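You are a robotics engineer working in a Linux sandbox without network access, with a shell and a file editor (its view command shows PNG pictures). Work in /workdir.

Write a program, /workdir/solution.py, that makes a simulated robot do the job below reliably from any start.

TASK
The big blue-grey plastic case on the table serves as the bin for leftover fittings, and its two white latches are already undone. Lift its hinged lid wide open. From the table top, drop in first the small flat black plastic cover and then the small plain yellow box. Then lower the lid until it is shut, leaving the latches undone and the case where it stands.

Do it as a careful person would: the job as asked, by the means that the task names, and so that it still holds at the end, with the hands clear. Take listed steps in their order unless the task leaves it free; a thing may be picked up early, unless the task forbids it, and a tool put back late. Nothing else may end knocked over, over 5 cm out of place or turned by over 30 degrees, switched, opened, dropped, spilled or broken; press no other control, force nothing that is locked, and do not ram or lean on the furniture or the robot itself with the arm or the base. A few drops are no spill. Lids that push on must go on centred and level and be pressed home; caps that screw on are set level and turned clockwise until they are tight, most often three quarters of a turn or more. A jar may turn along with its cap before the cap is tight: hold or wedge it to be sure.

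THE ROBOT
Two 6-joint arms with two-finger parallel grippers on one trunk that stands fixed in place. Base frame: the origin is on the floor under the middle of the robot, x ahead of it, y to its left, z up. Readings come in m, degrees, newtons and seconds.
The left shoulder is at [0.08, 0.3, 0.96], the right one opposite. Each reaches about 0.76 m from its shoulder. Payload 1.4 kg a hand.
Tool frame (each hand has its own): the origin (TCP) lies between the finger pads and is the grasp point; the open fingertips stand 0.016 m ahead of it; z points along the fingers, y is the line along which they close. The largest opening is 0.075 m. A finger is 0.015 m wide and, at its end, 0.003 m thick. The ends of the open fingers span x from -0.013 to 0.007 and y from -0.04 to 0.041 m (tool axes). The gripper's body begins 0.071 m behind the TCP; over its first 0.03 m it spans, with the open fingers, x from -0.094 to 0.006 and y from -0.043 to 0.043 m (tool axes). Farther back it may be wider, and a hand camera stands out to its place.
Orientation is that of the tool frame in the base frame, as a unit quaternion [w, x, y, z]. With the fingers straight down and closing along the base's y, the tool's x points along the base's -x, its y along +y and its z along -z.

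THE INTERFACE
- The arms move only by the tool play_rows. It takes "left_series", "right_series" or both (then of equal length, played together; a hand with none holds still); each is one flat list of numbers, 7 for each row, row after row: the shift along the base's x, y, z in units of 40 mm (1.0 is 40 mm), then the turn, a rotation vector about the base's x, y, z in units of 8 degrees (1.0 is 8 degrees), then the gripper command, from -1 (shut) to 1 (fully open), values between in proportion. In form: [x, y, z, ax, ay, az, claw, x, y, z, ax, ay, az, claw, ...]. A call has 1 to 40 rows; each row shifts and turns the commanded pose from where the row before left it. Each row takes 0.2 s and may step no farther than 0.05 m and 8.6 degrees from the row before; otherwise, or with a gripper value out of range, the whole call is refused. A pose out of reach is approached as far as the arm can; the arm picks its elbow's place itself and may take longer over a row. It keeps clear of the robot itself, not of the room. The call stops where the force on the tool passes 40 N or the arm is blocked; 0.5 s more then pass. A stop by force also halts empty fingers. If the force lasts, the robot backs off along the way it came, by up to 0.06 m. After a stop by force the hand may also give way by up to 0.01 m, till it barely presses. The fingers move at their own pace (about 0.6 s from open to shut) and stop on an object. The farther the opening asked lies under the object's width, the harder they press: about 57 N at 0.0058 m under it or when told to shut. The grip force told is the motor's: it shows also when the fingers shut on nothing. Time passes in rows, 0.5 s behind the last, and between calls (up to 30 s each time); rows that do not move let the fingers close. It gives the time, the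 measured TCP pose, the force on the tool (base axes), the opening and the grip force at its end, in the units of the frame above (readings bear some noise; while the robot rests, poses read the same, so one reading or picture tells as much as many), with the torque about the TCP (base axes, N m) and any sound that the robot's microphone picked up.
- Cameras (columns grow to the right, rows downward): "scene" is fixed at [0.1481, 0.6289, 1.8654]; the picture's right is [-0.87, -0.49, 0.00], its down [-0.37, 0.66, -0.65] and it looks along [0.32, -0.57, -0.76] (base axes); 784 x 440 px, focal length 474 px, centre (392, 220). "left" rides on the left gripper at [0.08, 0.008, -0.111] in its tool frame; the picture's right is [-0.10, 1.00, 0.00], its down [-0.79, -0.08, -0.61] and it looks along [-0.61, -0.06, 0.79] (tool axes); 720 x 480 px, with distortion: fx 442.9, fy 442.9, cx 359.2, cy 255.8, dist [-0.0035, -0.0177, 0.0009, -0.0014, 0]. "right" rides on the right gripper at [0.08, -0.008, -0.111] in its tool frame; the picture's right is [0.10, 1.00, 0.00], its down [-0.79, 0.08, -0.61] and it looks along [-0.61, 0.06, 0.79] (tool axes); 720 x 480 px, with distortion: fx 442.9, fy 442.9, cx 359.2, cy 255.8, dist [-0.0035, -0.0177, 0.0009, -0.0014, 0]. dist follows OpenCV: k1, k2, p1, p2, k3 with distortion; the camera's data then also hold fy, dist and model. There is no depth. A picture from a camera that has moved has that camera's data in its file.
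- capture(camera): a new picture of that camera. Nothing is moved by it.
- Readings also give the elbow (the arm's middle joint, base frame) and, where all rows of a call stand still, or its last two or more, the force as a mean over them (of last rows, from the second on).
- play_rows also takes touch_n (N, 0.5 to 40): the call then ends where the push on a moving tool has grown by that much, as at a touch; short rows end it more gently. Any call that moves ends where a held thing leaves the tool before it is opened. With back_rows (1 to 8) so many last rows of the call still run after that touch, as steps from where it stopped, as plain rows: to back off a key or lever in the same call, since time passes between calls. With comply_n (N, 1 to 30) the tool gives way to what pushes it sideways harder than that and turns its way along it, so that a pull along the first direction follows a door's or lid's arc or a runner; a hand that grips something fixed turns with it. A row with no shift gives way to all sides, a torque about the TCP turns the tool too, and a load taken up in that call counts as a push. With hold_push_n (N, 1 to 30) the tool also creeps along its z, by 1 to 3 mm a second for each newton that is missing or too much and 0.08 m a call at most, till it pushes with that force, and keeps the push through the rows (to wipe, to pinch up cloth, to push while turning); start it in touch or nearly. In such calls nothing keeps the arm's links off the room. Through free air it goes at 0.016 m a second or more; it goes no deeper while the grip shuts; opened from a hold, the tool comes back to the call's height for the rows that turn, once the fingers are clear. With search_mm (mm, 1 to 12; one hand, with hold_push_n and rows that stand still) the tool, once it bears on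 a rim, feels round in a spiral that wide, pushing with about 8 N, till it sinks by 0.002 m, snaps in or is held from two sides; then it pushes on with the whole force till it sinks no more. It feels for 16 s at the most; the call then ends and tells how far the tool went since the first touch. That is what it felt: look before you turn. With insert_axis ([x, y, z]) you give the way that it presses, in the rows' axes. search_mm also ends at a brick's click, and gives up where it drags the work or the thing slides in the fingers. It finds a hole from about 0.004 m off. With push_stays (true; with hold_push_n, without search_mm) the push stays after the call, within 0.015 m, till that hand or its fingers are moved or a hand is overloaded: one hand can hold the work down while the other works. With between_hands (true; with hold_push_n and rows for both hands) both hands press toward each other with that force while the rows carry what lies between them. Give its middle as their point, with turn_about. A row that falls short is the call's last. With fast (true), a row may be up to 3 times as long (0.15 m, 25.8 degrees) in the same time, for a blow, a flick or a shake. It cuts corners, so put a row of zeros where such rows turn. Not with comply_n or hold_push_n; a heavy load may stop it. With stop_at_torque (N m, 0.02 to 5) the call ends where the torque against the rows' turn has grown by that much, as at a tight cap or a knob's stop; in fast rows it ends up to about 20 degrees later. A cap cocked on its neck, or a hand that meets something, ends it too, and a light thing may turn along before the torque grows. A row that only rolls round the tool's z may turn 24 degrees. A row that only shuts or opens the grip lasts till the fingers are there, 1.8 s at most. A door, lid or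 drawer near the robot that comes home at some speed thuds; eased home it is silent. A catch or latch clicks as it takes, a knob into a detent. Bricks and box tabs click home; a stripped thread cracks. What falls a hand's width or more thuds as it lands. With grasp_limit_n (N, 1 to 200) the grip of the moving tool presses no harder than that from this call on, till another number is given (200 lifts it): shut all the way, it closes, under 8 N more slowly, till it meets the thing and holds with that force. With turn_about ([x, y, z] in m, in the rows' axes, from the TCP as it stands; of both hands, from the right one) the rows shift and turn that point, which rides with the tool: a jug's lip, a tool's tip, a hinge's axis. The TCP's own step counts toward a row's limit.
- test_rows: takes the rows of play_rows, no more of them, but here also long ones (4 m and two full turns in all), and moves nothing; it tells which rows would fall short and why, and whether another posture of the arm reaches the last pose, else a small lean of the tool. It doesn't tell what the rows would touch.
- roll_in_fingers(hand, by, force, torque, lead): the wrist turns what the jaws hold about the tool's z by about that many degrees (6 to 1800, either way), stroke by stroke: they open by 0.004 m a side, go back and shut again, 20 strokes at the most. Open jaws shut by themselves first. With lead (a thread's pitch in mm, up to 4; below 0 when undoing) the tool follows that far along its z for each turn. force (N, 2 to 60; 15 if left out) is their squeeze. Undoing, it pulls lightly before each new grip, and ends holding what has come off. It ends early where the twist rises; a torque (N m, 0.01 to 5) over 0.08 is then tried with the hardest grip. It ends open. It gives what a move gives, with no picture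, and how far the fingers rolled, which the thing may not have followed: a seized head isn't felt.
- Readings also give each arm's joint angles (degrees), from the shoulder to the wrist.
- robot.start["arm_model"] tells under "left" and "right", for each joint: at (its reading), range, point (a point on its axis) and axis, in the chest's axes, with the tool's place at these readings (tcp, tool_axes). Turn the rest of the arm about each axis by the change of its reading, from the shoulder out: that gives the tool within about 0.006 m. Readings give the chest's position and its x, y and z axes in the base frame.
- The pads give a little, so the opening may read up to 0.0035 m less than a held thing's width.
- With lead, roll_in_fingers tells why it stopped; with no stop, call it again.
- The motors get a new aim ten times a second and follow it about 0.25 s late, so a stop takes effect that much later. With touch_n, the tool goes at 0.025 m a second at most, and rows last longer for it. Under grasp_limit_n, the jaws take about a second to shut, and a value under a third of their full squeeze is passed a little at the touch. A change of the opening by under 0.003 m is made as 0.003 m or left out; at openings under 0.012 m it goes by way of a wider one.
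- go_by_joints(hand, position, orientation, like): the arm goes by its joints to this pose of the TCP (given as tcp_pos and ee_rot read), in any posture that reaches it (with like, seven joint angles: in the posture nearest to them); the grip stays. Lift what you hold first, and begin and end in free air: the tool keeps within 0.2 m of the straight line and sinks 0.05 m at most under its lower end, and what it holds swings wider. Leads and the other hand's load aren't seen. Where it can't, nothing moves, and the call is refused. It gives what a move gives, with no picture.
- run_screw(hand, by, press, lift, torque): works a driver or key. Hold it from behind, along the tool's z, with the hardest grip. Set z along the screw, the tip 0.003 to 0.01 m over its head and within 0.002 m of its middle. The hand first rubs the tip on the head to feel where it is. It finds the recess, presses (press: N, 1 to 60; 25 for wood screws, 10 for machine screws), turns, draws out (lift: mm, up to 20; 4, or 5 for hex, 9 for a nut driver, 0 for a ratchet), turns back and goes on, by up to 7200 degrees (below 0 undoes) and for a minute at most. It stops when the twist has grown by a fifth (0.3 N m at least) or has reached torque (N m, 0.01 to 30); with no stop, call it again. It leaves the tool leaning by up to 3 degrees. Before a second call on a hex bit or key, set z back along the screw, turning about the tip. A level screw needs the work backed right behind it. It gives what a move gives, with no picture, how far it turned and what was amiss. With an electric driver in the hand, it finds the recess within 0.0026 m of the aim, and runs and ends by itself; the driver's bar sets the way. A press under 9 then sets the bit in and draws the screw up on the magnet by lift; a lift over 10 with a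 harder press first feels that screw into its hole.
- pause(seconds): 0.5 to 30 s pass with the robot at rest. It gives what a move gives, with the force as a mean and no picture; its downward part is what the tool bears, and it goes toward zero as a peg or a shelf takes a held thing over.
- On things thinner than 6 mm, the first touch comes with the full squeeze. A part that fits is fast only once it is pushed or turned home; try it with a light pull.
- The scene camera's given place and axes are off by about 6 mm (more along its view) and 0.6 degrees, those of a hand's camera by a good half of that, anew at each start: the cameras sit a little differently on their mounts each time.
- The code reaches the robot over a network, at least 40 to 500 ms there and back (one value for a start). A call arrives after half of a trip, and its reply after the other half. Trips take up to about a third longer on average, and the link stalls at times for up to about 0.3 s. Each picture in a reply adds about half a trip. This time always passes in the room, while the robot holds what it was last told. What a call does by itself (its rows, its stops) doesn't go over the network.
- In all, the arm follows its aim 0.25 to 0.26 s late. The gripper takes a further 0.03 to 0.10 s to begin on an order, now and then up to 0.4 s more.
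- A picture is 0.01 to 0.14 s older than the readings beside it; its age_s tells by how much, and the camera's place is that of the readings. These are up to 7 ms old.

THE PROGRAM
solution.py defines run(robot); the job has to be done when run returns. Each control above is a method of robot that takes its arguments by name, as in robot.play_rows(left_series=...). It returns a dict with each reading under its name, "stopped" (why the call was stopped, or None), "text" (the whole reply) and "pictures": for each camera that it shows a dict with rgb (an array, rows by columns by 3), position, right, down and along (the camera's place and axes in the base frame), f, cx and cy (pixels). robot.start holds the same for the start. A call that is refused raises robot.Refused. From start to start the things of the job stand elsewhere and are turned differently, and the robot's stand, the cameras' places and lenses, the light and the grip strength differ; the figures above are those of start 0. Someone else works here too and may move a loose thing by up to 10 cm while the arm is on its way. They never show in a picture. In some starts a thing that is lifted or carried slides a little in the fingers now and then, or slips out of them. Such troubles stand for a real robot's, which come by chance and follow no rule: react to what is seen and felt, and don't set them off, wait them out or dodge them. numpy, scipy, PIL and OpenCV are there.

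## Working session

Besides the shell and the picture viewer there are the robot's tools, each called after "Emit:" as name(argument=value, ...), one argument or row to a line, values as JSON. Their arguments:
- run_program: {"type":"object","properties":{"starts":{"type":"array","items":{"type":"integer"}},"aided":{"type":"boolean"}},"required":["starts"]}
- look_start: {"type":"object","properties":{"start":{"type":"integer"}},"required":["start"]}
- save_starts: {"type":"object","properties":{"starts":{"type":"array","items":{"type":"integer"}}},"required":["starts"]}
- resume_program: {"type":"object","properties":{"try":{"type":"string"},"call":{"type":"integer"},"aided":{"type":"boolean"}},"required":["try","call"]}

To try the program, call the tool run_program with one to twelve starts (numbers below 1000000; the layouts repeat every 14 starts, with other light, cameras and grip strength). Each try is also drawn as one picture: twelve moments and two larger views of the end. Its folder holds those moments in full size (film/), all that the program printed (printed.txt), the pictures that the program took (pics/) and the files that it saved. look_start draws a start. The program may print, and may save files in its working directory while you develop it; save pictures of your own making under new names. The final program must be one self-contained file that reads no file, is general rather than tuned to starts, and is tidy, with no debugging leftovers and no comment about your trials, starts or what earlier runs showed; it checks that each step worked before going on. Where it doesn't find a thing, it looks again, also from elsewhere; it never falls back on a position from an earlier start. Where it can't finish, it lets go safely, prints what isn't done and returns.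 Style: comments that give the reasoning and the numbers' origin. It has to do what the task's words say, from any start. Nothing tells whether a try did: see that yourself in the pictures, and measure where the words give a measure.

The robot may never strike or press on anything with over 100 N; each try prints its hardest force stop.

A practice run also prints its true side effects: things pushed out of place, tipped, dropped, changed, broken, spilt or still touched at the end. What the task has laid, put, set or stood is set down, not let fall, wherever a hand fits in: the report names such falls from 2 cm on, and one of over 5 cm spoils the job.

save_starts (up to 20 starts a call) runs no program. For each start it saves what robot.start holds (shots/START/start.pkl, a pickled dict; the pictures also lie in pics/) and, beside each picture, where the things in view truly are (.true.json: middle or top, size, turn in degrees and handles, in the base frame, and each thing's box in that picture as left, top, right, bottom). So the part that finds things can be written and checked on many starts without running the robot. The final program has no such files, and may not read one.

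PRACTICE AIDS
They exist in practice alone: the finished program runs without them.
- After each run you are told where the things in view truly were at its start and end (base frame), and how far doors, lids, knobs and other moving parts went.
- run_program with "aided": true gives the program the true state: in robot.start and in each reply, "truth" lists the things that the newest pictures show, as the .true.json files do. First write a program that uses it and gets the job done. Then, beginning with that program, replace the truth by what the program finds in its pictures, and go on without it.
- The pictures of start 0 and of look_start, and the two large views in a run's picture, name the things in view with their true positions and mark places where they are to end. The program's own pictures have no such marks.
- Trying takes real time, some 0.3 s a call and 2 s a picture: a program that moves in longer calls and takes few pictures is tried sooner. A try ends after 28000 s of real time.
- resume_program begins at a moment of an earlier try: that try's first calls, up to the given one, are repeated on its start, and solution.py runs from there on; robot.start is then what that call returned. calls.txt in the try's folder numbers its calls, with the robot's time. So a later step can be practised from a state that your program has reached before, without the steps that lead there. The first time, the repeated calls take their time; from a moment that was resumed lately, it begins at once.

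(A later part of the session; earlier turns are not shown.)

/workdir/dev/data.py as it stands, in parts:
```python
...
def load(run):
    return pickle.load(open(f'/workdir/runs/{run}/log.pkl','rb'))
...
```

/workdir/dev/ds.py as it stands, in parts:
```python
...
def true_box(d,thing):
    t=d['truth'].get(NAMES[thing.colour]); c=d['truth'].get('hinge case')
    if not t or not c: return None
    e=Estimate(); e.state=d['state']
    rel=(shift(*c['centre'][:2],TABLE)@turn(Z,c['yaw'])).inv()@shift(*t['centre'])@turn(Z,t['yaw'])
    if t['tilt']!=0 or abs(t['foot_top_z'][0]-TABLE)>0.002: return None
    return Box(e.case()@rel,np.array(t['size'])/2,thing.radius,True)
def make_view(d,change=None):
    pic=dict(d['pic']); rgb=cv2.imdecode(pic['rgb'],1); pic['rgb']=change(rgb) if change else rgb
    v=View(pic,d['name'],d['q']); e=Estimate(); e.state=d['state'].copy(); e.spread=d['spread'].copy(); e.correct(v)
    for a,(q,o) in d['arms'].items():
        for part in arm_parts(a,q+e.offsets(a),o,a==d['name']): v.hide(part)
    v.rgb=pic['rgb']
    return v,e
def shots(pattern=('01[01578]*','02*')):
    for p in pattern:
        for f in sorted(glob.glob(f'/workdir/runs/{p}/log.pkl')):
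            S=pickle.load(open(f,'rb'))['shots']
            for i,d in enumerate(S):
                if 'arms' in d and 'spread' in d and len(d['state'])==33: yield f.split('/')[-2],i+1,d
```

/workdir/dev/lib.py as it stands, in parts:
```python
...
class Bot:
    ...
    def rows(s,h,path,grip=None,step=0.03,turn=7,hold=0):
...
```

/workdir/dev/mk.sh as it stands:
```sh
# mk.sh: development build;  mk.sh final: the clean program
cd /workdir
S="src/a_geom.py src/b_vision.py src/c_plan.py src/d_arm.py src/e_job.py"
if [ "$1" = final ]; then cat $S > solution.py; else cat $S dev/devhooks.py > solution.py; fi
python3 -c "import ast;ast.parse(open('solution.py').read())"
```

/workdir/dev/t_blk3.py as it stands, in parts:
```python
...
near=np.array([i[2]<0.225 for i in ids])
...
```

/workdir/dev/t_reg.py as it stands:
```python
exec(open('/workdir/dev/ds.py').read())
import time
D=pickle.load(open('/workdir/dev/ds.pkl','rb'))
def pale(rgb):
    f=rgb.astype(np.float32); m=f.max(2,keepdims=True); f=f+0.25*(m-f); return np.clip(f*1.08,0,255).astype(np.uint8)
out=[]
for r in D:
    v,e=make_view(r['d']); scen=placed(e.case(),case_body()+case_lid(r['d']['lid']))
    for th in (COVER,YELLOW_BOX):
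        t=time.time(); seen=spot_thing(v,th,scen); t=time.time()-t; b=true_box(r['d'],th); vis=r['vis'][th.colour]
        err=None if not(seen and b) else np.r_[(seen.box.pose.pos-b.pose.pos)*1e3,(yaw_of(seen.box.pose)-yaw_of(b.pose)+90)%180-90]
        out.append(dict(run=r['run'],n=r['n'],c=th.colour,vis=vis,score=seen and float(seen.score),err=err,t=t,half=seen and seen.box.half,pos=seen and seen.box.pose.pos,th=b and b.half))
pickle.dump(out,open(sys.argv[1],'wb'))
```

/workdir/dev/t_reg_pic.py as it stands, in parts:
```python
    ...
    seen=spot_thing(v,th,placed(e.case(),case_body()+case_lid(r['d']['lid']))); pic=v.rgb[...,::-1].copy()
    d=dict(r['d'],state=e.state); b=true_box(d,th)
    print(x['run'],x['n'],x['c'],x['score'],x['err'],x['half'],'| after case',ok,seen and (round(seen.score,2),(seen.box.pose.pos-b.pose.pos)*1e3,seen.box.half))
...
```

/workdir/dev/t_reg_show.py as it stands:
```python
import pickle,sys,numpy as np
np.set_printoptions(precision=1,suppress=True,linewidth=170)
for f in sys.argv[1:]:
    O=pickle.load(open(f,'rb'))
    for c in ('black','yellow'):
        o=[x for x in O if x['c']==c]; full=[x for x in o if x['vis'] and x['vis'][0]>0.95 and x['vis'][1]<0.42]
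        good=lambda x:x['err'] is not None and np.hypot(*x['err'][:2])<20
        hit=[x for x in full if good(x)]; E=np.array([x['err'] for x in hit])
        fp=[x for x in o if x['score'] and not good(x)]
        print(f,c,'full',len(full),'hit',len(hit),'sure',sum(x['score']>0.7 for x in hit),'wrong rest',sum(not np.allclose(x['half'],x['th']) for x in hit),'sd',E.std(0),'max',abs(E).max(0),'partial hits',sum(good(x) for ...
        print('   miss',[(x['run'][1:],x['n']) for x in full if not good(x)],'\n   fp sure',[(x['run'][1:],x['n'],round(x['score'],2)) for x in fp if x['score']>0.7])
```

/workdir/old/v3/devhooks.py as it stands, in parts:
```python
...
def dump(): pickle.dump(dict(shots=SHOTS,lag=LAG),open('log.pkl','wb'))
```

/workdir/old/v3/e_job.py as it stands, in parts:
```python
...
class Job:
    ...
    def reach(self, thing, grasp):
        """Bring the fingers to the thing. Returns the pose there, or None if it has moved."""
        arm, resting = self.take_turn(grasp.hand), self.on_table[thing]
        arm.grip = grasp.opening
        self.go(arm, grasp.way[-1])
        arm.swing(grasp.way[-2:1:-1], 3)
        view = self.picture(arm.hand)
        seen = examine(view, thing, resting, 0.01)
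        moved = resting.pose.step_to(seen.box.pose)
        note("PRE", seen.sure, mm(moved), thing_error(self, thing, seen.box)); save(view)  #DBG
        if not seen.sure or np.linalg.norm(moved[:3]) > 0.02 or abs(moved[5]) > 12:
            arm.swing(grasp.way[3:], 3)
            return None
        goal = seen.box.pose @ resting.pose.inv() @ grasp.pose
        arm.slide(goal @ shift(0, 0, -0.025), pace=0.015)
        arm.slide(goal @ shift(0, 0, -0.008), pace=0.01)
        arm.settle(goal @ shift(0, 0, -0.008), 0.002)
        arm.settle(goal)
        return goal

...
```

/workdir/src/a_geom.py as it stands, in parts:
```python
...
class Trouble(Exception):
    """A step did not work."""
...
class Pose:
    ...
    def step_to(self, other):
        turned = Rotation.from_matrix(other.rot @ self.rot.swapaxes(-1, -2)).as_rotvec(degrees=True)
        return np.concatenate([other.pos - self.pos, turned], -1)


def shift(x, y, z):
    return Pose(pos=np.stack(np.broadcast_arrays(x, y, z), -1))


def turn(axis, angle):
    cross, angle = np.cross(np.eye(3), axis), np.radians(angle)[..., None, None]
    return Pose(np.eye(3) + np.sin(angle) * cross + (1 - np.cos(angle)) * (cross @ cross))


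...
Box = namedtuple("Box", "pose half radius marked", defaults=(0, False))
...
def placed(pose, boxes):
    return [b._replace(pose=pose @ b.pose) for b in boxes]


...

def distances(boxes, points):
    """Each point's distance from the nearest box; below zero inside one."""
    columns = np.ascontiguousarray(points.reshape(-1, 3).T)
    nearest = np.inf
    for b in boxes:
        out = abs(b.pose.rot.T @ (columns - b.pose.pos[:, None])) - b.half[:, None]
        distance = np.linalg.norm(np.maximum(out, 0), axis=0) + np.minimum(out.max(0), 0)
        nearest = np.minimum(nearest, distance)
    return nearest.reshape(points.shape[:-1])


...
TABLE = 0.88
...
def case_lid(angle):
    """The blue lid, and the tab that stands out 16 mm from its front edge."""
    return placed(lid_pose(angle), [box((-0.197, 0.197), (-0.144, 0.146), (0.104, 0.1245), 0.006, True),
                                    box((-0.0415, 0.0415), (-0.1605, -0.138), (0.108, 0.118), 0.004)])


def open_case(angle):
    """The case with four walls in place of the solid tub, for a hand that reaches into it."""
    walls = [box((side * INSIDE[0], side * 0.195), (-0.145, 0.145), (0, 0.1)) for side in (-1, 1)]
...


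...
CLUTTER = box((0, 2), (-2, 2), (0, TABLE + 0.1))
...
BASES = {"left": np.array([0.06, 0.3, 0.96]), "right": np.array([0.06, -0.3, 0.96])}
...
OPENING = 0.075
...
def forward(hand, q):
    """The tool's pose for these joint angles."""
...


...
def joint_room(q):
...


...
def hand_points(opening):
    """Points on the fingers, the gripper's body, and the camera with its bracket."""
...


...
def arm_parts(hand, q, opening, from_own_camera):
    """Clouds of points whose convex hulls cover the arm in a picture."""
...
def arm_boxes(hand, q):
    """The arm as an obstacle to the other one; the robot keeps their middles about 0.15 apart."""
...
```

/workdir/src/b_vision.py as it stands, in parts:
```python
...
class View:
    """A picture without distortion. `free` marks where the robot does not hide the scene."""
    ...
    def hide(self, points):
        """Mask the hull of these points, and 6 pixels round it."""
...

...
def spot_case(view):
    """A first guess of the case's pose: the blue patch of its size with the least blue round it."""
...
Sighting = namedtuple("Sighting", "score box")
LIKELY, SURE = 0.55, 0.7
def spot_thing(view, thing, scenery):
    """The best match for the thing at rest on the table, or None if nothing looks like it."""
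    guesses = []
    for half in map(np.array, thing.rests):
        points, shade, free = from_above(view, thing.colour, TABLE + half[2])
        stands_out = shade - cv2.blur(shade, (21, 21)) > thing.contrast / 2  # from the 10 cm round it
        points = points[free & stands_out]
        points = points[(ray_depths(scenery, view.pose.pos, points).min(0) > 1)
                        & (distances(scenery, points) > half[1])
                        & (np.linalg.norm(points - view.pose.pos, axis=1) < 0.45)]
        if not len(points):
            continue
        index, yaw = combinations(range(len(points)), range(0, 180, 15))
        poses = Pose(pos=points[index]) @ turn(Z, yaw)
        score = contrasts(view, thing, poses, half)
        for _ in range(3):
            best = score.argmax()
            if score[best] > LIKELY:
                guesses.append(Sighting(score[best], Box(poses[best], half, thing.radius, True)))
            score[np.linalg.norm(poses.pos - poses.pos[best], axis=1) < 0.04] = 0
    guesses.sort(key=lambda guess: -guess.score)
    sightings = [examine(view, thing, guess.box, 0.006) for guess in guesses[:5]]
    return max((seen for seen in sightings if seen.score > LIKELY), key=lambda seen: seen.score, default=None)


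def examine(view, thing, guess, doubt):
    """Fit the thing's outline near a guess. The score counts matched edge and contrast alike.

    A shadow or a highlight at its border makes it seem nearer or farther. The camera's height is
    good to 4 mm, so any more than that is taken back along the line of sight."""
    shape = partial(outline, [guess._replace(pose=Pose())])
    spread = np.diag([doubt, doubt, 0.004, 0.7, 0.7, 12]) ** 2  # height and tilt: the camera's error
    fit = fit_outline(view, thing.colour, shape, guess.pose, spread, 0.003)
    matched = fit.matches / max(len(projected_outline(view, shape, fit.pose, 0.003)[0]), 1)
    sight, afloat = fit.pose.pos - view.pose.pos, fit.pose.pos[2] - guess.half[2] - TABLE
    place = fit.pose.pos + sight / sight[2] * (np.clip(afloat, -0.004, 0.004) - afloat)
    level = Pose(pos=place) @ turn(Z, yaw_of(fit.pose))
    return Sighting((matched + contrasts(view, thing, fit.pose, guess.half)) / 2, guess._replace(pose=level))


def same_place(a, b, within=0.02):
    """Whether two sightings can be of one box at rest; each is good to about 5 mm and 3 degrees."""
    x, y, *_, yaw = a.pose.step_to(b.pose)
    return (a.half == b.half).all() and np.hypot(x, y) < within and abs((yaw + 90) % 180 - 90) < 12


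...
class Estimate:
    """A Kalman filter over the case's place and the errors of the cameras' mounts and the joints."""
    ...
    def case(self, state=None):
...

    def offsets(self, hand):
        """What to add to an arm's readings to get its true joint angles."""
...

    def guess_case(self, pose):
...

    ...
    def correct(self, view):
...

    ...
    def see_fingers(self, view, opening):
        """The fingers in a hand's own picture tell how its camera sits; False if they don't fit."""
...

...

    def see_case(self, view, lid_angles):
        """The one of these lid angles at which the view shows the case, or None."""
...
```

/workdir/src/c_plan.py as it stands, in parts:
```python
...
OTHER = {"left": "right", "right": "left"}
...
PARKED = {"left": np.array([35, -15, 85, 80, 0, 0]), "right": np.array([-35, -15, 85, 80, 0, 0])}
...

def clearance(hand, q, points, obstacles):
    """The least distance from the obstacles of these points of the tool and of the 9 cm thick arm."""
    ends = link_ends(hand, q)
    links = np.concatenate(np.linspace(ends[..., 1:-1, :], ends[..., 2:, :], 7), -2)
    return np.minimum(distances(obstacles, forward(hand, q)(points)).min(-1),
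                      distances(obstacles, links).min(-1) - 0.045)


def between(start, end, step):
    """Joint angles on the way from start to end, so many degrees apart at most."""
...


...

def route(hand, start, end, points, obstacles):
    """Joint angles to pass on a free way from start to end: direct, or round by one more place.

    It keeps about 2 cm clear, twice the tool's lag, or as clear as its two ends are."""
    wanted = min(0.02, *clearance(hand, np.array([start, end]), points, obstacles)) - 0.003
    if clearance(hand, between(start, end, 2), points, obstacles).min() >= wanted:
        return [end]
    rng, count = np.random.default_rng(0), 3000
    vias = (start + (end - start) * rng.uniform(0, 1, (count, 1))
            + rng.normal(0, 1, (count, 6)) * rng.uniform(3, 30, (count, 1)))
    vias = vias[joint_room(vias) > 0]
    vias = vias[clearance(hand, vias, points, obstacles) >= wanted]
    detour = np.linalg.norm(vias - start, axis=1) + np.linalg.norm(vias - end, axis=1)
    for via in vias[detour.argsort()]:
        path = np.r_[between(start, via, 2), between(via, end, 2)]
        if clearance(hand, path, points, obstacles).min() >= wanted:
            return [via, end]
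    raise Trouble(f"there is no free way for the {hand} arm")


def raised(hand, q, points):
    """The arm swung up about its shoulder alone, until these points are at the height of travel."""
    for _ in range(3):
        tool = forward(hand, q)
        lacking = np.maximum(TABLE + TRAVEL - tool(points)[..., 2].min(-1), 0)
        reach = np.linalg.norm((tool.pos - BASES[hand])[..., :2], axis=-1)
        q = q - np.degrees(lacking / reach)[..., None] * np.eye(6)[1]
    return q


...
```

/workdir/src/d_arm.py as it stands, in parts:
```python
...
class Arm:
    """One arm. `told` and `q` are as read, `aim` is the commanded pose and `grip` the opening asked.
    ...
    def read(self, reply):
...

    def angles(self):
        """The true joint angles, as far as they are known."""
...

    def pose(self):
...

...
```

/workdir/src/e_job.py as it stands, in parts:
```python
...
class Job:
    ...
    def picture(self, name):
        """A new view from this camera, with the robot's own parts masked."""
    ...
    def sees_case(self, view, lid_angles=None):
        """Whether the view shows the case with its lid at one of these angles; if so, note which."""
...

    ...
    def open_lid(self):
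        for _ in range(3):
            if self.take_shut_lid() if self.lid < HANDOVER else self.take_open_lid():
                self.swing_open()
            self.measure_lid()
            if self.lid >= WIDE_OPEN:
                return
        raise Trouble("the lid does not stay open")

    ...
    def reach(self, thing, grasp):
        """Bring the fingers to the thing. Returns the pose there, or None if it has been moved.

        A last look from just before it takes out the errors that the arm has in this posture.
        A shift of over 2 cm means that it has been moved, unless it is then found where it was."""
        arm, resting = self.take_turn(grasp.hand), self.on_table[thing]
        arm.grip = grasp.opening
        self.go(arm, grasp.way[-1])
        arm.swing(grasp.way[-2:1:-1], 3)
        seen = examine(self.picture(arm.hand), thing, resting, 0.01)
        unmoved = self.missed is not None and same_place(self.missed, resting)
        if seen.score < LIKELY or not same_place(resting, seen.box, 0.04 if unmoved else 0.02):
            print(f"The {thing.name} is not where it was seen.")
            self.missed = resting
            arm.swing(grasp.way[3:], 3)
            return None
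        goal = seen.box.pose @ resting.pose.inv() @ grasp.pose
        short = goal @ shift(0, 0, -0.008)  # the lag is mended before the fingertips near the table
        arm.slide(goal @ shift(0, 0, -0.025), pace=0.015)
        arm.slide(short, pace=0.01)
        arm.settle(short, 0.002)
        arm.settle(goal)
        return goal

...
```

View /workdir/dev/z.png

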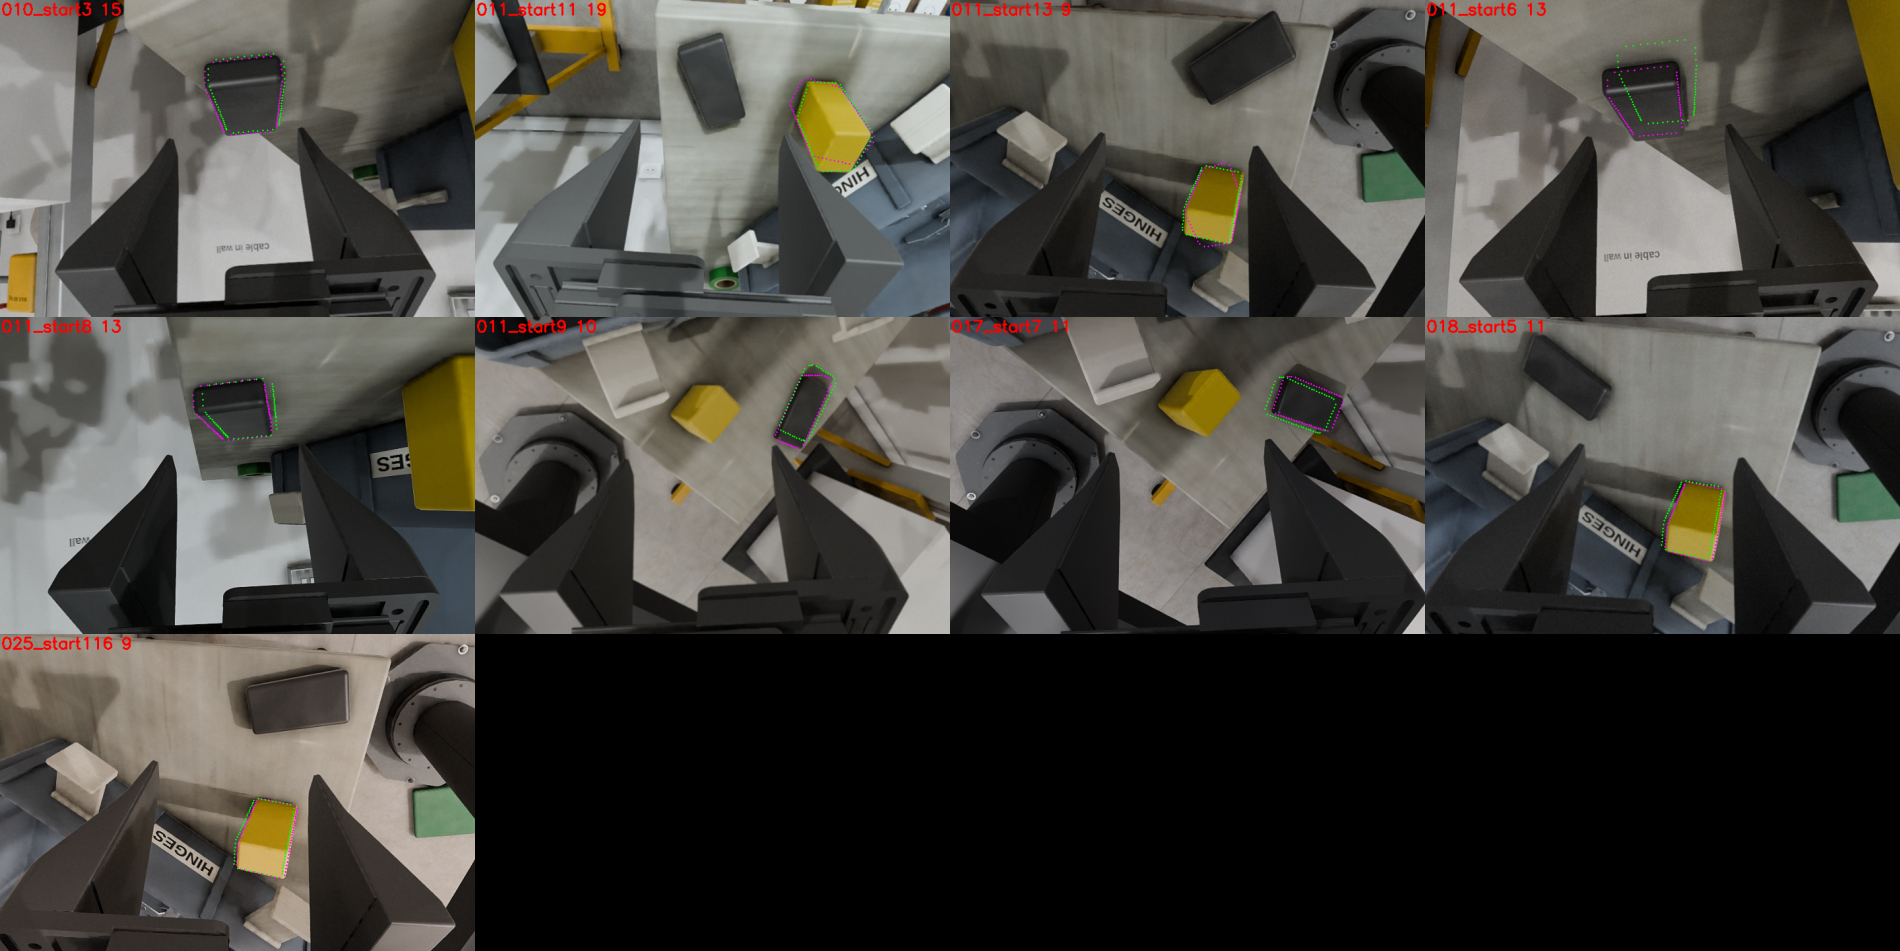

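```bash
cd /workdir; python3 - <<'EOF'
def sub(f,a,b):
    s=open(f).read(); assert s.count(a)==1,(f,a,s.count(a)); open(f,'w').write(s.replace(a,b))
sub('src/b_vision.py','''        for _ in range(3):
            best = score.argmax()
            if score[best] > LIKELY:
                guesses.append(Sighting(score[best], Box(poses[best], half, thing.radius, True)))
            score[np.linalg.norm(poses.pos - poses.pos[best], axis=1) < 0.04] = 0
''','''        for _ in range(5):  # other turns at one place count too: their outlines can be much alike
            best = score.argmax()
            if score[best] > LIKELY:
                guesses.append(Sighting(score[best], Box(poses[best], half, thing.radius, True)))
            nearby = np.linalg.norm(poses.pos - poses.pos[best], axis=1) < 0.04
            score[nearby & (turned_apart(yaw, yaw[best]) <= 30)] = 0
''')
sub('src/b_vision.py','guesses[:5]]','guesses[:10]]')
sub('src/b_vision.py','''def same_place(''','''def turned_apart(yaw, other):
    """A box looks the same after half a turn."""
    return abs((yaw - other + 90) % 180 - 90)


def same_place(''')
sub('src/b_vision.py','abs((yaw + 90) % 180 - 90) < 12','turned_apart(yaw, 0) < 12')
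sub('src/b_vision.py','good to 4 mm, so any','good to 5 mm, so any')
sub('src/b_vision.py','np.clip(afloat, -0.004, 0.004)','np.clip(afloat, -0.005, 0.005)')
sub('src/e_job.py','''        seen = examine(self.picture(arm.hand), thing, resting, 0.01)
''','''        view = self.picture(arm.hand)
        self.sees_case(view)
        seen = examine(view, thing, resting, 0.01)
''')
s=open('dev/t_reg.py').read()
s=s.replace("v,e=make_view(r['d']); scen=","v,e=make_view(r['d']); ok=e.see_case(v,[r['d']['lid']]); d=dict(r['d'],state=e.state); scen=").replace("true_box(r['d'],th)","true_box(d,th)").replace("dict(run=","dict(ok=ok is not None,run=")
open('dev/t_reg.py','w').write(s)
s=open('dev/t_reg_show.py').read()
s=s.replace(""",'\\n   fp sure',[(x['run'][1:],x['n'],round(x['score'],2)) for x in fp if x['score']>0.7])""",""")
        N=np.array([x['err'] for x in o if x['vis'] and x['vis'][0]>0.9 and x['vis'][1]<0.225 and good(x)]); print('   near',len(N),'sd',N.std(0),'max',abs(N).max(0),'case seen',sum(x['ok'] for x in o))""")
open('dev/t_reg_show.py','w').write(s)
EOF
export OMP_NUM_THREADS=1 OPENBLAS_NUM_THREADS=1; (SRC=/workdir/old/v5 python3 dev/t_reg.py dev/reg_old.pkl &  python3 dev/t_reg.py dev/reg_new.pkl; wait); python3 dev/t_reg_show.py dev/reg_old.pkl dev/reg_new.pkl
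```

```text
Still running in the background as job /tmp/bash_jobs.1000/2017998973f4 (pid 7562).
```

```bash
cat /tmp/bash_jobs.1000/2017998973f4/stdout /tmp/bash_jobs.1000/2017998973f4/stderr
```

```text
dev/reg_old.pkl black full 143 hit 142 sure 141 wrong rest 1 sd [2.8 2.6 3.2 1. ] max [12.3  9.2 13.9  6.4] partial hits 34 fp 103 fp sure 43 t 0.56 max 0.9
   miss [('20_start103', 18)]
   near 44 sd [2.5 3.1 3.5 0.7] max [ 6.5  6.4 13.9  2.6] case seen 255
dev/reg_old.pkl yellow full 146 hit 145 sure 141 wrong rest 0 sd [1.7 2.1 1.8 8.8] max [10.1  6.3  6.1 83. ] partial hits 19 fp 2 fp sure 0 t 0.24 max 0.9
   miss [('25_start116', 19)]
   near 23 sd [1.  1.1 1.3 0.4] max [4.7 3.  3.5 0.9] case seen 255
dev/reg_new.pkl black full 143 hit 143 sure 143 wrong rest 1 sd [2.5 2.7 2.7 0.7] max [12.3 13.2 12.8  2.4] partial hits 38 fp 114 fp sure 40 t 0.94 max 1.6
   miss []
   near 44 sd [2.7 3.3 2.4 0.7] max [11.4 13.2  5.   2.4] case seen 254
dev/reg_new.pkl yellow full 146 hit 146 sure 146 wrong rest 0 sd [1.6 2.  1.6 0.7] max [9.4 7.1 5.  4.8] partial hits 19 fp 2 fp sure 0 t 0.62 max 1.6
   miss []
   near 23 sd [0.9 1.3 0.9 0.3] max [4.7 3.7 3.9 0.6] case seen 254
```

```bash
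cd /workdir; python3 - <<'EOF'
def sub(f,a,b):
    s=open(f).read(); assert s.count(a)==1,(f,a,s.count(a)); open(f,'w').write(s.replace(a,b))
sub('src/a_geom.py','''def distances(boxes, points):
    """Each point's distance from the nearest box; below zero inside one."""
''','''def distances(boxes, points, margins=0):
    """Each point's distance from the nearest box, less that box's margin; below zero inside one."""
''')
sub('src/a_geom.py','''    for b in boxes:
        out = abs(b.pose.rot.T''','''    for b, margin in zip(boxes, np.broadcast_to(margins, len(boxes))):
        out = abs(b.pose.rot.T''')
sub('src/a_geom.py','np.minimum(nearest, distance)','np.minimum(nearest, distance - margin)')
sub('src/c_plan.py','def clearance(hand, q, points, obstacles):','def clearance(hand, q, points, obstacles, margins=0):')
sub('src/c_plan.py','''distances(obstacles, forward(hand, q)(points)).min(-1),
                      distances(obstacles, links).min(-1) - 0.045)''','''distances(obstacles, forward(hand, q)(points), margins).min(-1),
                      distances(obstacles, links, margins).min(-1) - 0.045)''')
s=open('src/c_plan.py').read()
old=s[s.index('def route('):s.index('def raised(')]
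sub('src/c_plan.py',old,'''def detours(hand, start, end, points, obstacles, margins):
    """Ways from start to end that keep these margins, the shortest first: direct, or by one more place."""
    def free(q):
        return clearance(hand, q, points, obstacles, margins) >= 0

    if free(between(start, end, 2)).all():
        yield [end]
    rng, count = np.random.default_rng(0), 3000
    vias = (start + (end - start) * rng.uniform(0, 1, (count, 1))
            + rng.normal(0, 1, (count, 6)) * rng.uniform(3, 30, (count, 1)))
    vias = vias[(joint_room(vias) > 0) & free(vias)]
    length = np.linalg.norm(vias - start, axis=1) + np.linalg.norm(vias - end, axis=1)
    for via in vias[length.argsort()]:
        if free(np.r_[between(start, via, 2), between(via, end, 2)]).all():
            yield [via, end]


def route(hand, start, end, points, obstacles):
    """Joint angles to pass on a free way from start to end.

    Lag and the joints' errors may each put the hand off by over 1 cm. So the way keeps 4 cm from each
    obstacle, and failing that 2 cm; where one of its ends is nearer, it may come about as near."""
    at_ends = [clearance(hand, np.array([start, end]), points, [b]).min() for b in obstacles]
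    for margins in (np.minimum(at_ends, 0.04), min(0.02, *at_ends)):
        if way := next(detours(hand, start, end, points, obstacles, margins - 0.003), None):
            return way
    raise Trouble(f"there is no free way for the {hand} arm")


''')
EOF
cat > dev/t_route.py <<'EOF'
exec(open('/workdir/dev/ds.py').read())
import time
prev={}; rows=[]
for run,n,d in shots(('011*','020*','025*')):
    if d['name']=='scene' or d['lid'] is None: continue
    e=Estimate(); e.state=d['state']; h=d['name']; goal=d['q']+e.offsets(h); pts=hand_points(OPENING)
    obst=placed(e.case(),open_case(d['lid']))+[CLUTTER]+arm_boxes(OTHER[h],PARKED[OTHER[h]])
    if clearance(h,goal[None],pts,obst)[0]<0.012: continue
    start=PARKED[h].astype(float)
    t=time.time(); stops=[start,*route(h,start,goal,pts,obst)]; t=time.time()-t
    path=np.concatenate([between(a,b,2) for a,b in zip(stops,stops[1:])])
    ln=sum(abs(b-a).max() for a,b in zip(stops,stops[1:]))/abs(goal-start).max()
    L=placed(e.case(),case_lid(d['lid'])); c=clearance(h,path,pts,L)
    rows.append((t,len(stops)-2,ln,c.min(),c[-1]))
R=np.array(rows); print(len(R),'time',np.sort(R[:,0])[-8:],'vias',R[:,1].sum(),'len',np.sort(R[:,2])[-8:]); k=R[:,3].argsort()[:10]; print(R[k,3]*1e3,R[k,4]*1e3)
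EOF
cat > dev/t_reg2.py <<'EOF'
exec(open('/workdir/dev/ds.py').read())
out=[]
for dd in sorted(glob.glob('/workdir/shots/*'),key=lambda s:int(s.split('/')[-1])):
    import json
    st=pickle.load(open(dd+'/start.pkl','rb')); e=Estimate()
    class R: start=st
    arms={h:Arm(R,e,h) for h in BASES}; rec=dict(start=dd.split('/')[-1])
    for h,a in arms.items():
        v=View(st['pictures'][h],h,a.q); rec[h]=e.see_fingers(v,a.opening); rec[h+'m']=e.state[e.MOUNT[h]].copy()
    v=View(st['pictures']['scene'],'scene',None); e.correct(v)
    for h,a in arms.items():
        for part in arm_parts(h,a.angles(),a.opening,False): v.hide(part)
    t={x['name']:x for x in json.load(open(dd+'/pics/000_scene.true.json'))['things']}['hinge case']; true=shift(*t['centre'][:2],TABLE)@turn(Z,t['yaw'])
    e.guess_case(spot_case(v)); rec['ok']=e.see_case(v,[0]); rec['err']=(true.step_to(e.case())*[1e3,1e3,1e3,1,1,1])[[0,1,5]]
    out.append(rec)
pickle.dump(out,open(sys.argv[1],'wb'))
print(sys.argv[1],'fingers fail',[(r['start'],h) for r in out for h in BASES if not r[h]],'case fail',[r['start'] for r in out if r['ok'] is None],'max err',abs(np.array([r['err'] for r in out if r['ok'] is not None])).max(0))
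EOF
export OMP_NUM_THREADS=1 OPENBLAS_NUM_THREADS=1; (SRC=/workdir/old/v5 python3 dev/t_reg2.py dev/reg2_old.pkl &  python3 dev/t_reg2.py dev/reg2_new.pkl; wait); python3 - <<'EOF'
import pickle,numpy as np
np.set_printoptions(precision=2,suppress=True)
a,b=(pickle.load(open(f'/workdir/dev/reg2_{k}.pkl','rb')) for k in('old','new'))
for h in ('left','right'):
    A=np.array([x[h+'m'] for x in a])*[1e3,1e3,1e3,1,1,1]; B=np.array([x[h+'m'] for x in b])*[1e3,1e3,1e3,1,1,1]
    print(h,'old mean',A.mean(0),'sd',A.std(0),'\n  new mean',B.mean(0),'sd',B.std(0),'maxdiff',abs(A-B).max(0))
EOF
(SRC=/workdir/old/v5 python3 dev/t_route.py > /tmp/a &  python3 dev/t_route.py > /tmp/b; wait); cat /tmp/a /tmp/b
```

```text
dev/reg2_old.pkl fingers fail [] case fail ['5009'] max err [23.81 27.07  0.96]
dev/reg2_new.pkl fingers fail [] case fail [] max err [23.65 26.97  0.96]
left old mean [ 0.11 -0.21 -0.73 -0.02 -0.04 -0.06] sd [1.62 1.81 2.54 0.1  0.1  0.1 ] 
  new mean [ 0.11 -0.24 -0.65 -0.01 -0.04 -0.06] sd [1.62 1.8  2.55 0.1  0.1  0.1 ] maxdiff [0.11 0.24 0.4  0.07 0.03 0.07]
right old mean [ 0.1  -0.12 -0.4  -0.02  0.04  0.04] sd [1.43 1.42 2.43 0.08 0.09 0.09] 
  new mean [ 0.15 -0.3  -0.17  0.03  0.03 -0.02] sd [1.43 1.4  2.48 0.09 0.09 0.11] maxdiff [0.22 0.62 0.51 0.11 0.06 0.23]
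255 time [0.   0.   0.   0.   0.   0.   0.01 0.12] vias 1.0 len [1. 1. 1. 1. 1. 1. 1. 1.]
[17.34 17.62 18.35 18.46 22.34 23.08 23.6  23.99 27.81 27.92] [291.27 165.31 320.04 303.35 324.75 171.31 306.8  318.98  27.81  27.92]
255 time [0.17 0.17 0.18 0.22 0.23 0.23 0.23 0.23] vias 14.0 len [1.   1.   1.   1.   1.   1.01 1.06 1.06]
[27.81 27.92 28.54 28.76 28.97 29.75 29.8  29.83 29.89 30.53] [27.81 27.92 28.54 28.76 28.97 29.75 29.8  29.83 29.89 30.53]
```

```bash
cd /workdir; cat > dev/t_reg3.py <<'EOF'
exec(open('/workdir/dev/ds.py').read())
out={}
for run,n,d in shots(('010*','011*','020*','025*')):
    if d['lid'] is None or d['lid']>=80 or d['name']=='scene': continue
    now=d['truth']['hinge case lid']['now']; v,e=make_view(d)
    ang=e.see_case(v,[0] if now<0.5 else [now]); out[run,n]=(ang,e.state.copy())
pickle.dump(out,open(sys.argv[1],'wb'))
EOF
export OMP_NUM_THREADS=1 OPENBLAS_NUM_THREADS=1; (SRC=/workdir/old/v5 python3 dev/t_reg3.py dev/reg3_old.pkl &  python3 dev/t_reg3.py dev/reg3_new.pkl; wait); python3 - <<'EOF'
import pickle,numpy as np
np.set_printoptions(precision=2,suppress=True)
a,b=(pickle.load(open(f'/workdir/dev/reg3_{k}.pkl','rb')) for k in('old','new'))
print(len(a),'old fail',[k for k in a if a[k][0] is None],'new fail',[k for k in b if b[k][0] is None])
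D=np.array([abs(a[k][1]-b[k][1]) for k in a]); print('case diff',D[:,:3].max(0)*[1e3,1e3,1],'joints',D[:,21:].max(0))
EOF
bash dev/mk.sh; awk 'length>112' src/*.py
```

```text
171 old fail [('011_start6', 20)] new fail [('011_start6', 20)]
case diff [0.19 0.07 0.02] joints [0.01 0.01 0.01 0.01 0.   0.02 0.   0.04 0.04 0.02 0.02 0.02]
```

Emit:
run_program(
  starts=[116,5009,5013,5018,5004],
  aided=true,
)

```text
start 116: the program ran to its end; ended at 361 s after 147 calls; force stops 0; side effects: none; picture: runs/026_start116/film.png
truly, at the start (base frame, m): hinge case lid middle [0.57, 0.109, 0.994], turned to -0.0 degrees (shut 0.0, open 100.0); stay cover middle [0.404, -0.172, 0.888], turned -165.0 degrees; hinge case middle [0.57, 0.11, 0.93], turned -30.0 degrees; bit box middle [0.41, -0.06, 0.919], turned -180.0 degrees; hinge case right latch middle [0.574, -0.103, 0.952], turned to 80.0 degrees (shut 0.0, open 80.0); hinge case left latch middle [0.384, 0.007, 0.952], turned to 80.0 degrees (shut 0.0, open 80.0); socket parts drawer middle [0.524, 0.107, 0.749], slid to 0.0 (shut 0.0, open 0.372); breakers drawer middle [0.524, 0.562, 0.749], slid to 0.0 (shut 0.0, open 0.372); insulating tape middle [0.79, -0.11, 0.889], turned -90.0 degrees
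truly, at the end (base frame, m): hinge case lid middle [0.57, 0.109, 0.994], turned to -0.0 degrees (shut 0.0, open 100.0); stay cover middle [0.466, 0.145, 0.907], turned 130.0 degrees; hinge case middle [0.57, 0.11, 0.93], turned -30.0 degrees; bit box middle [0.642, 0.071, 0.908], turned -60.0 degrees; cup hinge middle [0.509, 0.252, 0.895], turned -36.0 degrees; cup hinge middle [0.464, 0.174, 0.895], turned -28.0 degrees; cup hinge middle [0.419, 0.096, 0.895], turned -29.0 degrees; cup hinge middle [0.612, 0.191, 0.895], turned -24.0 degrees
truly, parts that move: hinge case lid turns from 0 (shut) to 100 (open) degrees: -0 at the start, -0 to 94.9 on the way, -0 at the end; hinge case right latch turns from 0 (shut) to 80 (open) degrees: 80 at the start, 80 to 80 on the way, 80 at the end; hinge case left latch turns from 0 (shut) to 80 (open) degrees: 80 at the start, 80 to 80 on the way, 80 at the end; socket parts drawer slides from 0 (shut) to 372 (open) mm: 0 at the start, 0 to 0 on the way, 0 at the end; breakers drawer slides from 0 (shut) to 372 (open) mm: 0 at the start, 0 to 0 on the way, 0 at the end
Done: the cover and the box are in the case, and its lid is shut.

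start 5009: the program ran to its end; ended at 404 s after 161 calls; force stops 0; side effects: none; picture: runs/026_start5009/film.png
truly, at the start (base frame, m): hinge case lid middle [0.57, 0.159, 0.994], turned to -0.0 degrees (shut 0.0, open 100.0); stay cover middle [0.396, -0.117, 0.888], turned 13.0 degrees; hinge case middle [0.57, 0.16, 0.93], turned -30.0 degrees; bit box middle [0.41, -0.01, 0.919], turned -180.0 degrees; hinge case right latch middle [0.574, -0.053, 0.952], turned to 80.0 degrees (shut 0.0, open 80.0); pipe bender lever middle [0.532, 0.592, 0.945], turned to 0.0 degrees (shut 0.0, open 100.0); hinge case left latch middle [0.384, 0.057, 0.952], turned to 80.0 degrees (shut 0.0, open 80.0); socket parts drawer middle [0.524, 0.157, 0.749], slid to 0.0 (shut 0.0, open 0.372); last length of the pipe in the bender middle [0.58, 0.574, 0.92], turned to 0.0 degrees (shut 0.0, open 30.0); breakers drawer middle [0.524, 0.612, 0.749], slid to 0.0 (shut 0.0, open 0.372); small wall unit middle [0.41, -0.68, 0.725], turned -90.0 degrees
truly, at the end (base frame, m): hinge case lid middle [0.57, 0.159, 0.994], turned to -0.0 degrees (shut 0.0, open 100.0); stay cover middle [0.647, 0.116, 0.9], turned 12.0 degrees; hinge case middle [0.57, 0.16, 0.93], turned -30.0 degrees; bit box middle [0.536, 0.173, 0.918], turned 160.0 degrees; pipe bender lever middle [0.532, 0.592, 0.945], turned to 0.0 degrees (shut 0.0, open 100.0); cup hinge middle [0.509, 0.302, 0.895], turned -36.0 degrees; last length of the pipe in the bender middle [0.58, 0.574, 0.92], turned to 0.0 degrees (shut 0.0, open 30.0); cup hinge middle [0.419, 0.146, 0.895], turned -29.0 degrees; cup hinge middle [0.612, 0.241, 0.895], turned -24.0 degrees; hinge case left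 latch middle [0.384, 0.058, 0.952], turned to 80.0 degrees (shut 0.0, open 80.0); cup hinge middle [0.568, 0.164, 0.895], turned -35.0 degrees; small wall unit middle [0.41, -0.68, 0.725], turned -90.0 degrees
truly, parts that move: hinge case lid turns from 0 (shut) to 100 (open) degrees: -0 at the start, -0 to 97 on the way, -0 at the end; hinge case right latch turns from 0 (shut) to 80 (open) degrees: 80 at the start, 80 to 80 on the way, 80 at the end; pipe bender lever turns from 0 (shut) to 100 (open) degrees: 0 at the start, 0 to 0 on the way, 0 at the end; hinge case left latch turns from 0 (shut) to 80 (open) degrees: 80 at the start, 80 to 80 on the way, 80 at the end; socket parts drawer slides from 0 (shut) to 372 (open) mm: 0 at the start, 0 to 0 on the way, 0 at the end; last length of the pipe in the bender turns from 0 (shut) to 30 (open) degrees: 0 at the start, 0 to 0 on the way, 0 at the end; breakers drawer slides from 0 (shut) to 372 (open) mm: 0 at the start, 0 to 0 on the way, 0 at the end
The black cover is not where it was seen.
Done: the cover and the box are in the case, and its lid is shut.

start 5013: the program ran to its end; ended at 404 s after 154 calls; force stops 0; side effects: none; picture: runs/026_start5013/film.png
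truly, at the start (base frame, m): hinge case lid middle [0.57, 0.159, 0.994], turned to -0.0 degrees (shut 0.0, open 100.0); stay cover middle [0.373, -0.121, 0.888], turned 72.0 degrees; hinge case middle [0.57, 0.16, 0.93], turned -30.0 degrees; bit box middle [0.41, -0.01, 0.919], turned -180.0 degrees; hinge case right latch middle [0.574, -0.053, 0.952], turned to 80.0 degrees (shut 0.0, open 80.0); pipe bender lever middle [0.532, 0.592, 0.945], turned to 0.0 degrees (shut 0.0, open 100.0); hinge case left latch middle [0.384, 0.057, 0.952], turned to 80.0 degrees (shut 0.0, open 80.0); socket parts drawer middle [0.524, 0.157, 0.749], slid to 0.0 (shut 0.0, open 0.372); last length of the pipe in the bender middle [0.58, 0.574, 0.92], turned to 0.0 degrees (shut 0.0, open 30.0); breakers drawer middle [0.524, 0.612, 0.749], slid to 0.0 (shut 0.0, open 0.372); fourth length of the pipe in the bender middle [0.58, 0.658, 0.92], turned to 0.0 degrees (shut 0.0, open 23.0); small wall unit middle [0.41, -0.68, 0.725], turned -90.0 degrees; third length of the pipe in the bender middle [0.58, 0.681, 0.92], turned to 0.0 degrees (shut 0.0, open 23.0); pipe bender roller middle [0.556, 0.71, 0.92], turned to 0.0 degrees (shut 0.0, open 360.0)
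truly, at the end (base frame, m): hinge case lid middle [0.57, 0.159, 0.994], turned to -0.0 degrees (shut 0.0, open 100.0); stay cover middle [0.629, 0.116, 0.901], turned 37.0 degrees; hinge case middle [0.57, 0.16, 0.93], turned -30.0 degrees; bit box middle [0.449, 0.169, 0.912], turned 175.0 degrees; pipe bender lever middle [0.532, 0.592, 0.945], turned to 0.0 degrees (shut 0.0, open 100.0); last length of the pipe in the bender middle [0.58, 0.574, 0.92], turned to 0.0 degrees (shut 0.0, open 30.0); fourth length of the pipe in the bender middle [0.58, 0.658, 0.92], turned to 0.0 degrees (shut 0.0, open 23.0); third length of the pipe in the bender middle [0.58, 0.681, 0.92], turned to 0.0 degrees (shut 0.0, open 23.0); pipe bender roller middle [0.556, 0.71, 0.92], turned to 0.0 degrees (shut 0.0, open 360.0); cup hinge middle [0.612, 0.241, 0.895], turned -24.0 degrees; hinge case left latch middle [0.384, 0.058, 0.952], turned to 80.0 degrees (shut 0.0, open 80.0); breakers drawer middle [0.524, 0.612, 0.749], slid to 0.0 (shut 0.0, open 0.372); cup hinge middle [0.568, 0.165, 0.895], turned -35.0 degrees; small wall unit middle [0.41, -0.68, 0.725], turned -90.0 degrees
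truly, parts that move: hinge case lid turns from 0 (shut) to 100 (open) degrees: -0 at the start, -0 to 97.1 on the way, -0 at the end; hinge case right latch turns from 0 (shut) to 80 (open) degrees: 80 at the start, 80 to 80 on the way, 80 at the end; pipe bender lever turns from 0 (shut) to 100 (open) degrees: 0 at the start, 0 to 0 on the way, 0 at the end; hinge case left latch turns from 0 (shut) to 80 (open) degrees: 80 at the start, 80 to 80 on the way, 80 at the end; socket parts drawer slides from 0 (shut) to 372 (open) mm: 0 at the start, 0 to 0 on the way, 0 at the end; last length of the pipe in the bender turns from 0 (shut) to 30 (open) degrees: 0 at the start, 0 to 0 on the way, 0 at the end; breakers drawer slides from 0 (shut) to 372 (open) mm: 0 at the start, 0 to 0 on the way, 0 at the end; fourth length of the pipe in the bender turns from 0 (shut) to 23 (open) degrees: 0 at the start, 0 to 0 on the way, 0 at the end
Done: the cover and the box are in the case, and its lid is shut.

start 5018: the program ran to its end; ended at 389 s after 131 calls; force stops 0; side effects: none; picture: runs/026_start5018/film.png
truly, at the start (base frame, m): hinge case lid middle [0.57, 0.159, 0.994], turned to -0.0 degrees (shut 0.0, open 100.0); stay cover middle [0.488, -0.119, 0.888], turned -14.0 degrees; hinge case middle [0.57, 0.16, 0.93], turned -30.0 degrees; bit box middle [0.41, -0.01, 0.919], turned -180.0 degrees; hinge case right latch middle [0.574, -0.053, 0.952], turned to 80.0 degrees (shut 0.0, open 80.0); pipe bender lever middle [0.532, 0.592, 0.945], turned to 0.0 degrees (shut 0.0, open 100.0); hinge case left latch middle [0.384, 0.057, 0.952], turned to 80.0 degrees (shut 0.0, open 80.0); socket parts drawer middle [0.524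, 0.157, 0.749], slid to 0.0 (shut 0.0, open 0.372); last length of the pipe in the bender middle [0.58, 0.574, 0.92], turned to 0.0 degrees (shut 0.0, open 30.0); breakers drawer middle [0.524, 0.612, 0.749], slid to 0.0 (shut 0.0, open 0.372); fourth length of the pipe in the bender middle [0.58, 0.658, 0.92], turned to 0.0 degrees (shut 0.0, open 23.0); small wall unit middle [0.41, -0.68, 0.725], turned -90.0 degrees; third length of the pipe in the bender middle [0.58, 0.681, 0.92], turned to 0.0 degrees (shut 0.0, open 23.0); second length of the pipe in the bender middle [0.58, 0.705, 0.92], turned to 0.0 degrees (shut 0.0, open 23.0)
truly, at the end (base frame, m): hinge case lid middle [0.659, 0.314, 1.127], turned to 96.3 degrees (shut 0.0, open 100.0); stay cover middle [0.501, -0.106, 0.888], turned -14.0 degrees; hinge case middle [0.57, 0.16, 0.93], turned -30.0 degrees; bit box middle [0.41, -0.01, 0.919], turned -180.0 degrees; pipe bender lever middle [0.532, 0.592, 0.945], turned to 0.0 degrees (shut 0.0, open 100.0); cup hinge middle [0.509, 0.302, 0.895], turned -36.0 degrees; cup hinge middle [0.464, 0.224, 0.895], turned -28.0 degrees; last length of the pipe in the bender middle [0.58, 0.574, 0.92], turned to 0.0 degrees (shut 0.0, open 30.0); cup hinge middle [0.419, 0.146, 0.895], turned -29.0 degrees; fourth length of the pipe in the bender middle [0.58, 0.658, 0.92], turned to 0.0 degrees (shut 0.0, open 23.0); third length of the pipe in the bender middle [0.58, 0.681, 0.92], turned to 0.0 degrees (shut 0.0, open 23.0); second length of the pipe in the bender middle [0.58, 0.705, 0.92], turned to 0.0 degrees (shut 0.0, open 23.0); breakers drawer middle [0.524, 0.612, 0.749], slid to 0.0 (shut 0.0, open 0.372); cup hinge middle [0.612, 0.241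, 0.895], turned -24.0 degrees; hinge case left latch middle [0.384, 0.058, 0.952], turned to 80.0 degrees (shut 0.0, open 80.0); small wall unit middle [0.41, -0.68, 0.725], turned -90.0 degrees
truly, parts that move: hinge case lid turns from 0 (shut) to 100 (open) degrees: -0 at the start, -0 to 96.3 on the way, 96.3 at the end; hinge case right latch turns from 0 (shut) to 80 (open) degrees: 80 at the start, 80 to 80 on the way, 80 at the end; pipe bender lever turns from 0 (shut) to 100 (open) degrees: 0 at the start, 0 to 0 on the way, 0 at the end; hinge case left latch turns from 0 (shut) to 80 (open) degrees: 80 at the start, 80 to 80 on the way, 80 at the end; socket parts drawer slides from 0 (shut) to 372 (open) mm: 0 at the start, 0 to 0 on the way, 0 at the end; last length of the pipe in the bender turns from 0 (shut) to 30 (open) degrees: 0 at the start, 0 to 0 on the way, 0 at the end; breakers drawer slides from 0 (shut) to 372 (open) mm: 0 at the start, 0 to 0 on the way, 0 at the end; fourth length of the pipe in the bender turns from 0 (shut) to 23 (open) degrees: 0 at the start, 0 to 0 on the way, 0 at the end
The black cover is not where it was seen.
Trouble: the left arm cannot reach where it has to.
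Trouble: the left arm cannot reach where it has to.
Not done: put in the black cover; put in the yellow box; shut the lid

start 5004: the program ran to its end; ended at 335 s after 104 calls; force stops 0; side effects: none; picture: runs/026_start5004/film.png
truly, at the start (base frame, m): hinge case lid middle [0.57, 0.159, 0.994], turned to -0.0 degrees (shut 0.0, open 100.0); stay cover middle [0.488, -0.119, 0.888], turned -14.0 degrees; hinge case middle [0.57, 0.16, 0.93], turned -30.0 degrees; bit box middle [0.41, -0.01, 0.919], turned -180.0 degrees; hinge case right latch middle [0.574, -0.053, 0.952], turned to 80.0 degrees (shut 0.0, open 80.0); pipe bender lever middle [0.532, 0.592, 0.945], turned to 0.0 degrees (shut 0.0, open 100.0); hinge case left latch middle [0.384, 0.057, 0.952], turned to 80.0 degrees (shut 0.0, open 80.0); socket parts drawer middle [0.524, 0.157, 0.749], slid to 0.0 (shut 0.0, open 0.372); last length of the pipe in the bender middle [0.58, 0.574, 0.92], turned to 0.0 degrees (shut 0.0, open 30.0); breakers drawer middle [0.524, 0.612, 0.749], slid to 0.0 (shut 0.0, open 0.372); fourth length of the pipe in the bender middle [0.58, 0.658, 0.92], turned to 0.0 degrees (shut 0.0, open 23.0); small wall unit middle [0.41, -0.68, 0.725], turned -90.0 degrees; pipe bender roller middle [0.556, 0.71, 0.92], turned to 0.0 degrees (shut 0.0, open 360.0)
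truly, at the end (base frame, m): hinge case lid middle [0.66, 0.316, 1.127], turned to 97.2 degrees (shut 0.0, open 100.0); stay cover middle [0.488, -0.119, 0.888], turned -14.0 degrees; hinge case middle [0.57, 0.16, 0.93], turned -30.0 degrees; bit box middle [0.41, -0.01, 0.919], turned -180.0 degrees; pipe bender lever middle [0.532, 0.592, 0.945], turned to 0.0 degrees (shut 0.0, open 100.0); cup hinge middle [0.509, 0.302, 0.895], turned -36.0 degrees; cup hinge middle [0.464, 0.224, 0.895], turned -28.0 degrees; cup hinge middle [0.419, 0.146, 0.895], turned -29.0 degrees; cup hinge middle [0.612, 0.241, 0.895], turned -24.0 degrees; hinge case left latch middle [0.384, 0.058, 0.952], turned to 80.0 degrees (shut 0.0, open 80.0); small wall unit middle [0.41, -0.68, 0.725], turned -90.0 degrees; cup hinge middle [0.568, 0.165, 0.895], turned -35.0 degrees
truly, parts that move: hinge case lid turns from 0 (shut) to 100 (open) degrees: -0 at the start, -0 to 97.2 on the way, 97.2 at the end; hinge case right latch turns from 0 (shut) to 80 (open) degrees: 80 at the start, 80 to 80 on the way, 80 at the end; pipe bender lever turns from 0 (shut) to 100 (open) degrees: 0 at the start, 0 to 0 on the way, 0 at the end; hinge case left latch turns from 0 (shut) to 80 (open) degrees: 80 at the start, 80 to 80 on the way, 80 at the end; socket parts drawer slides from 0 (shut) to 372 (open) mm: 0 at the start, 0 to 0 on the way, 0 at the end; last length of the pipe in the bender turns from 0 (shut) to 30 (open) degrees: 0 at the start, 0 to 0 on the way, 0 at the end; breakers drawer slides from 0 (shut) to 372 (open) mm: 0 at the start, 0 to 0 on the way, 0 at the end; fourth length of the pipe in the bender turns from 0 (shut) to 23 (open) degrees: 0 at the start,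 0 to 0 on the way, 0 at the end
The black cover is not where it was seen.
Trouble: the left arm cannot reach where it has to.
Trouble: the left arm cannot reach where it has to.
Not done: put in the black cover; put in the yellow box; shut the lid
```

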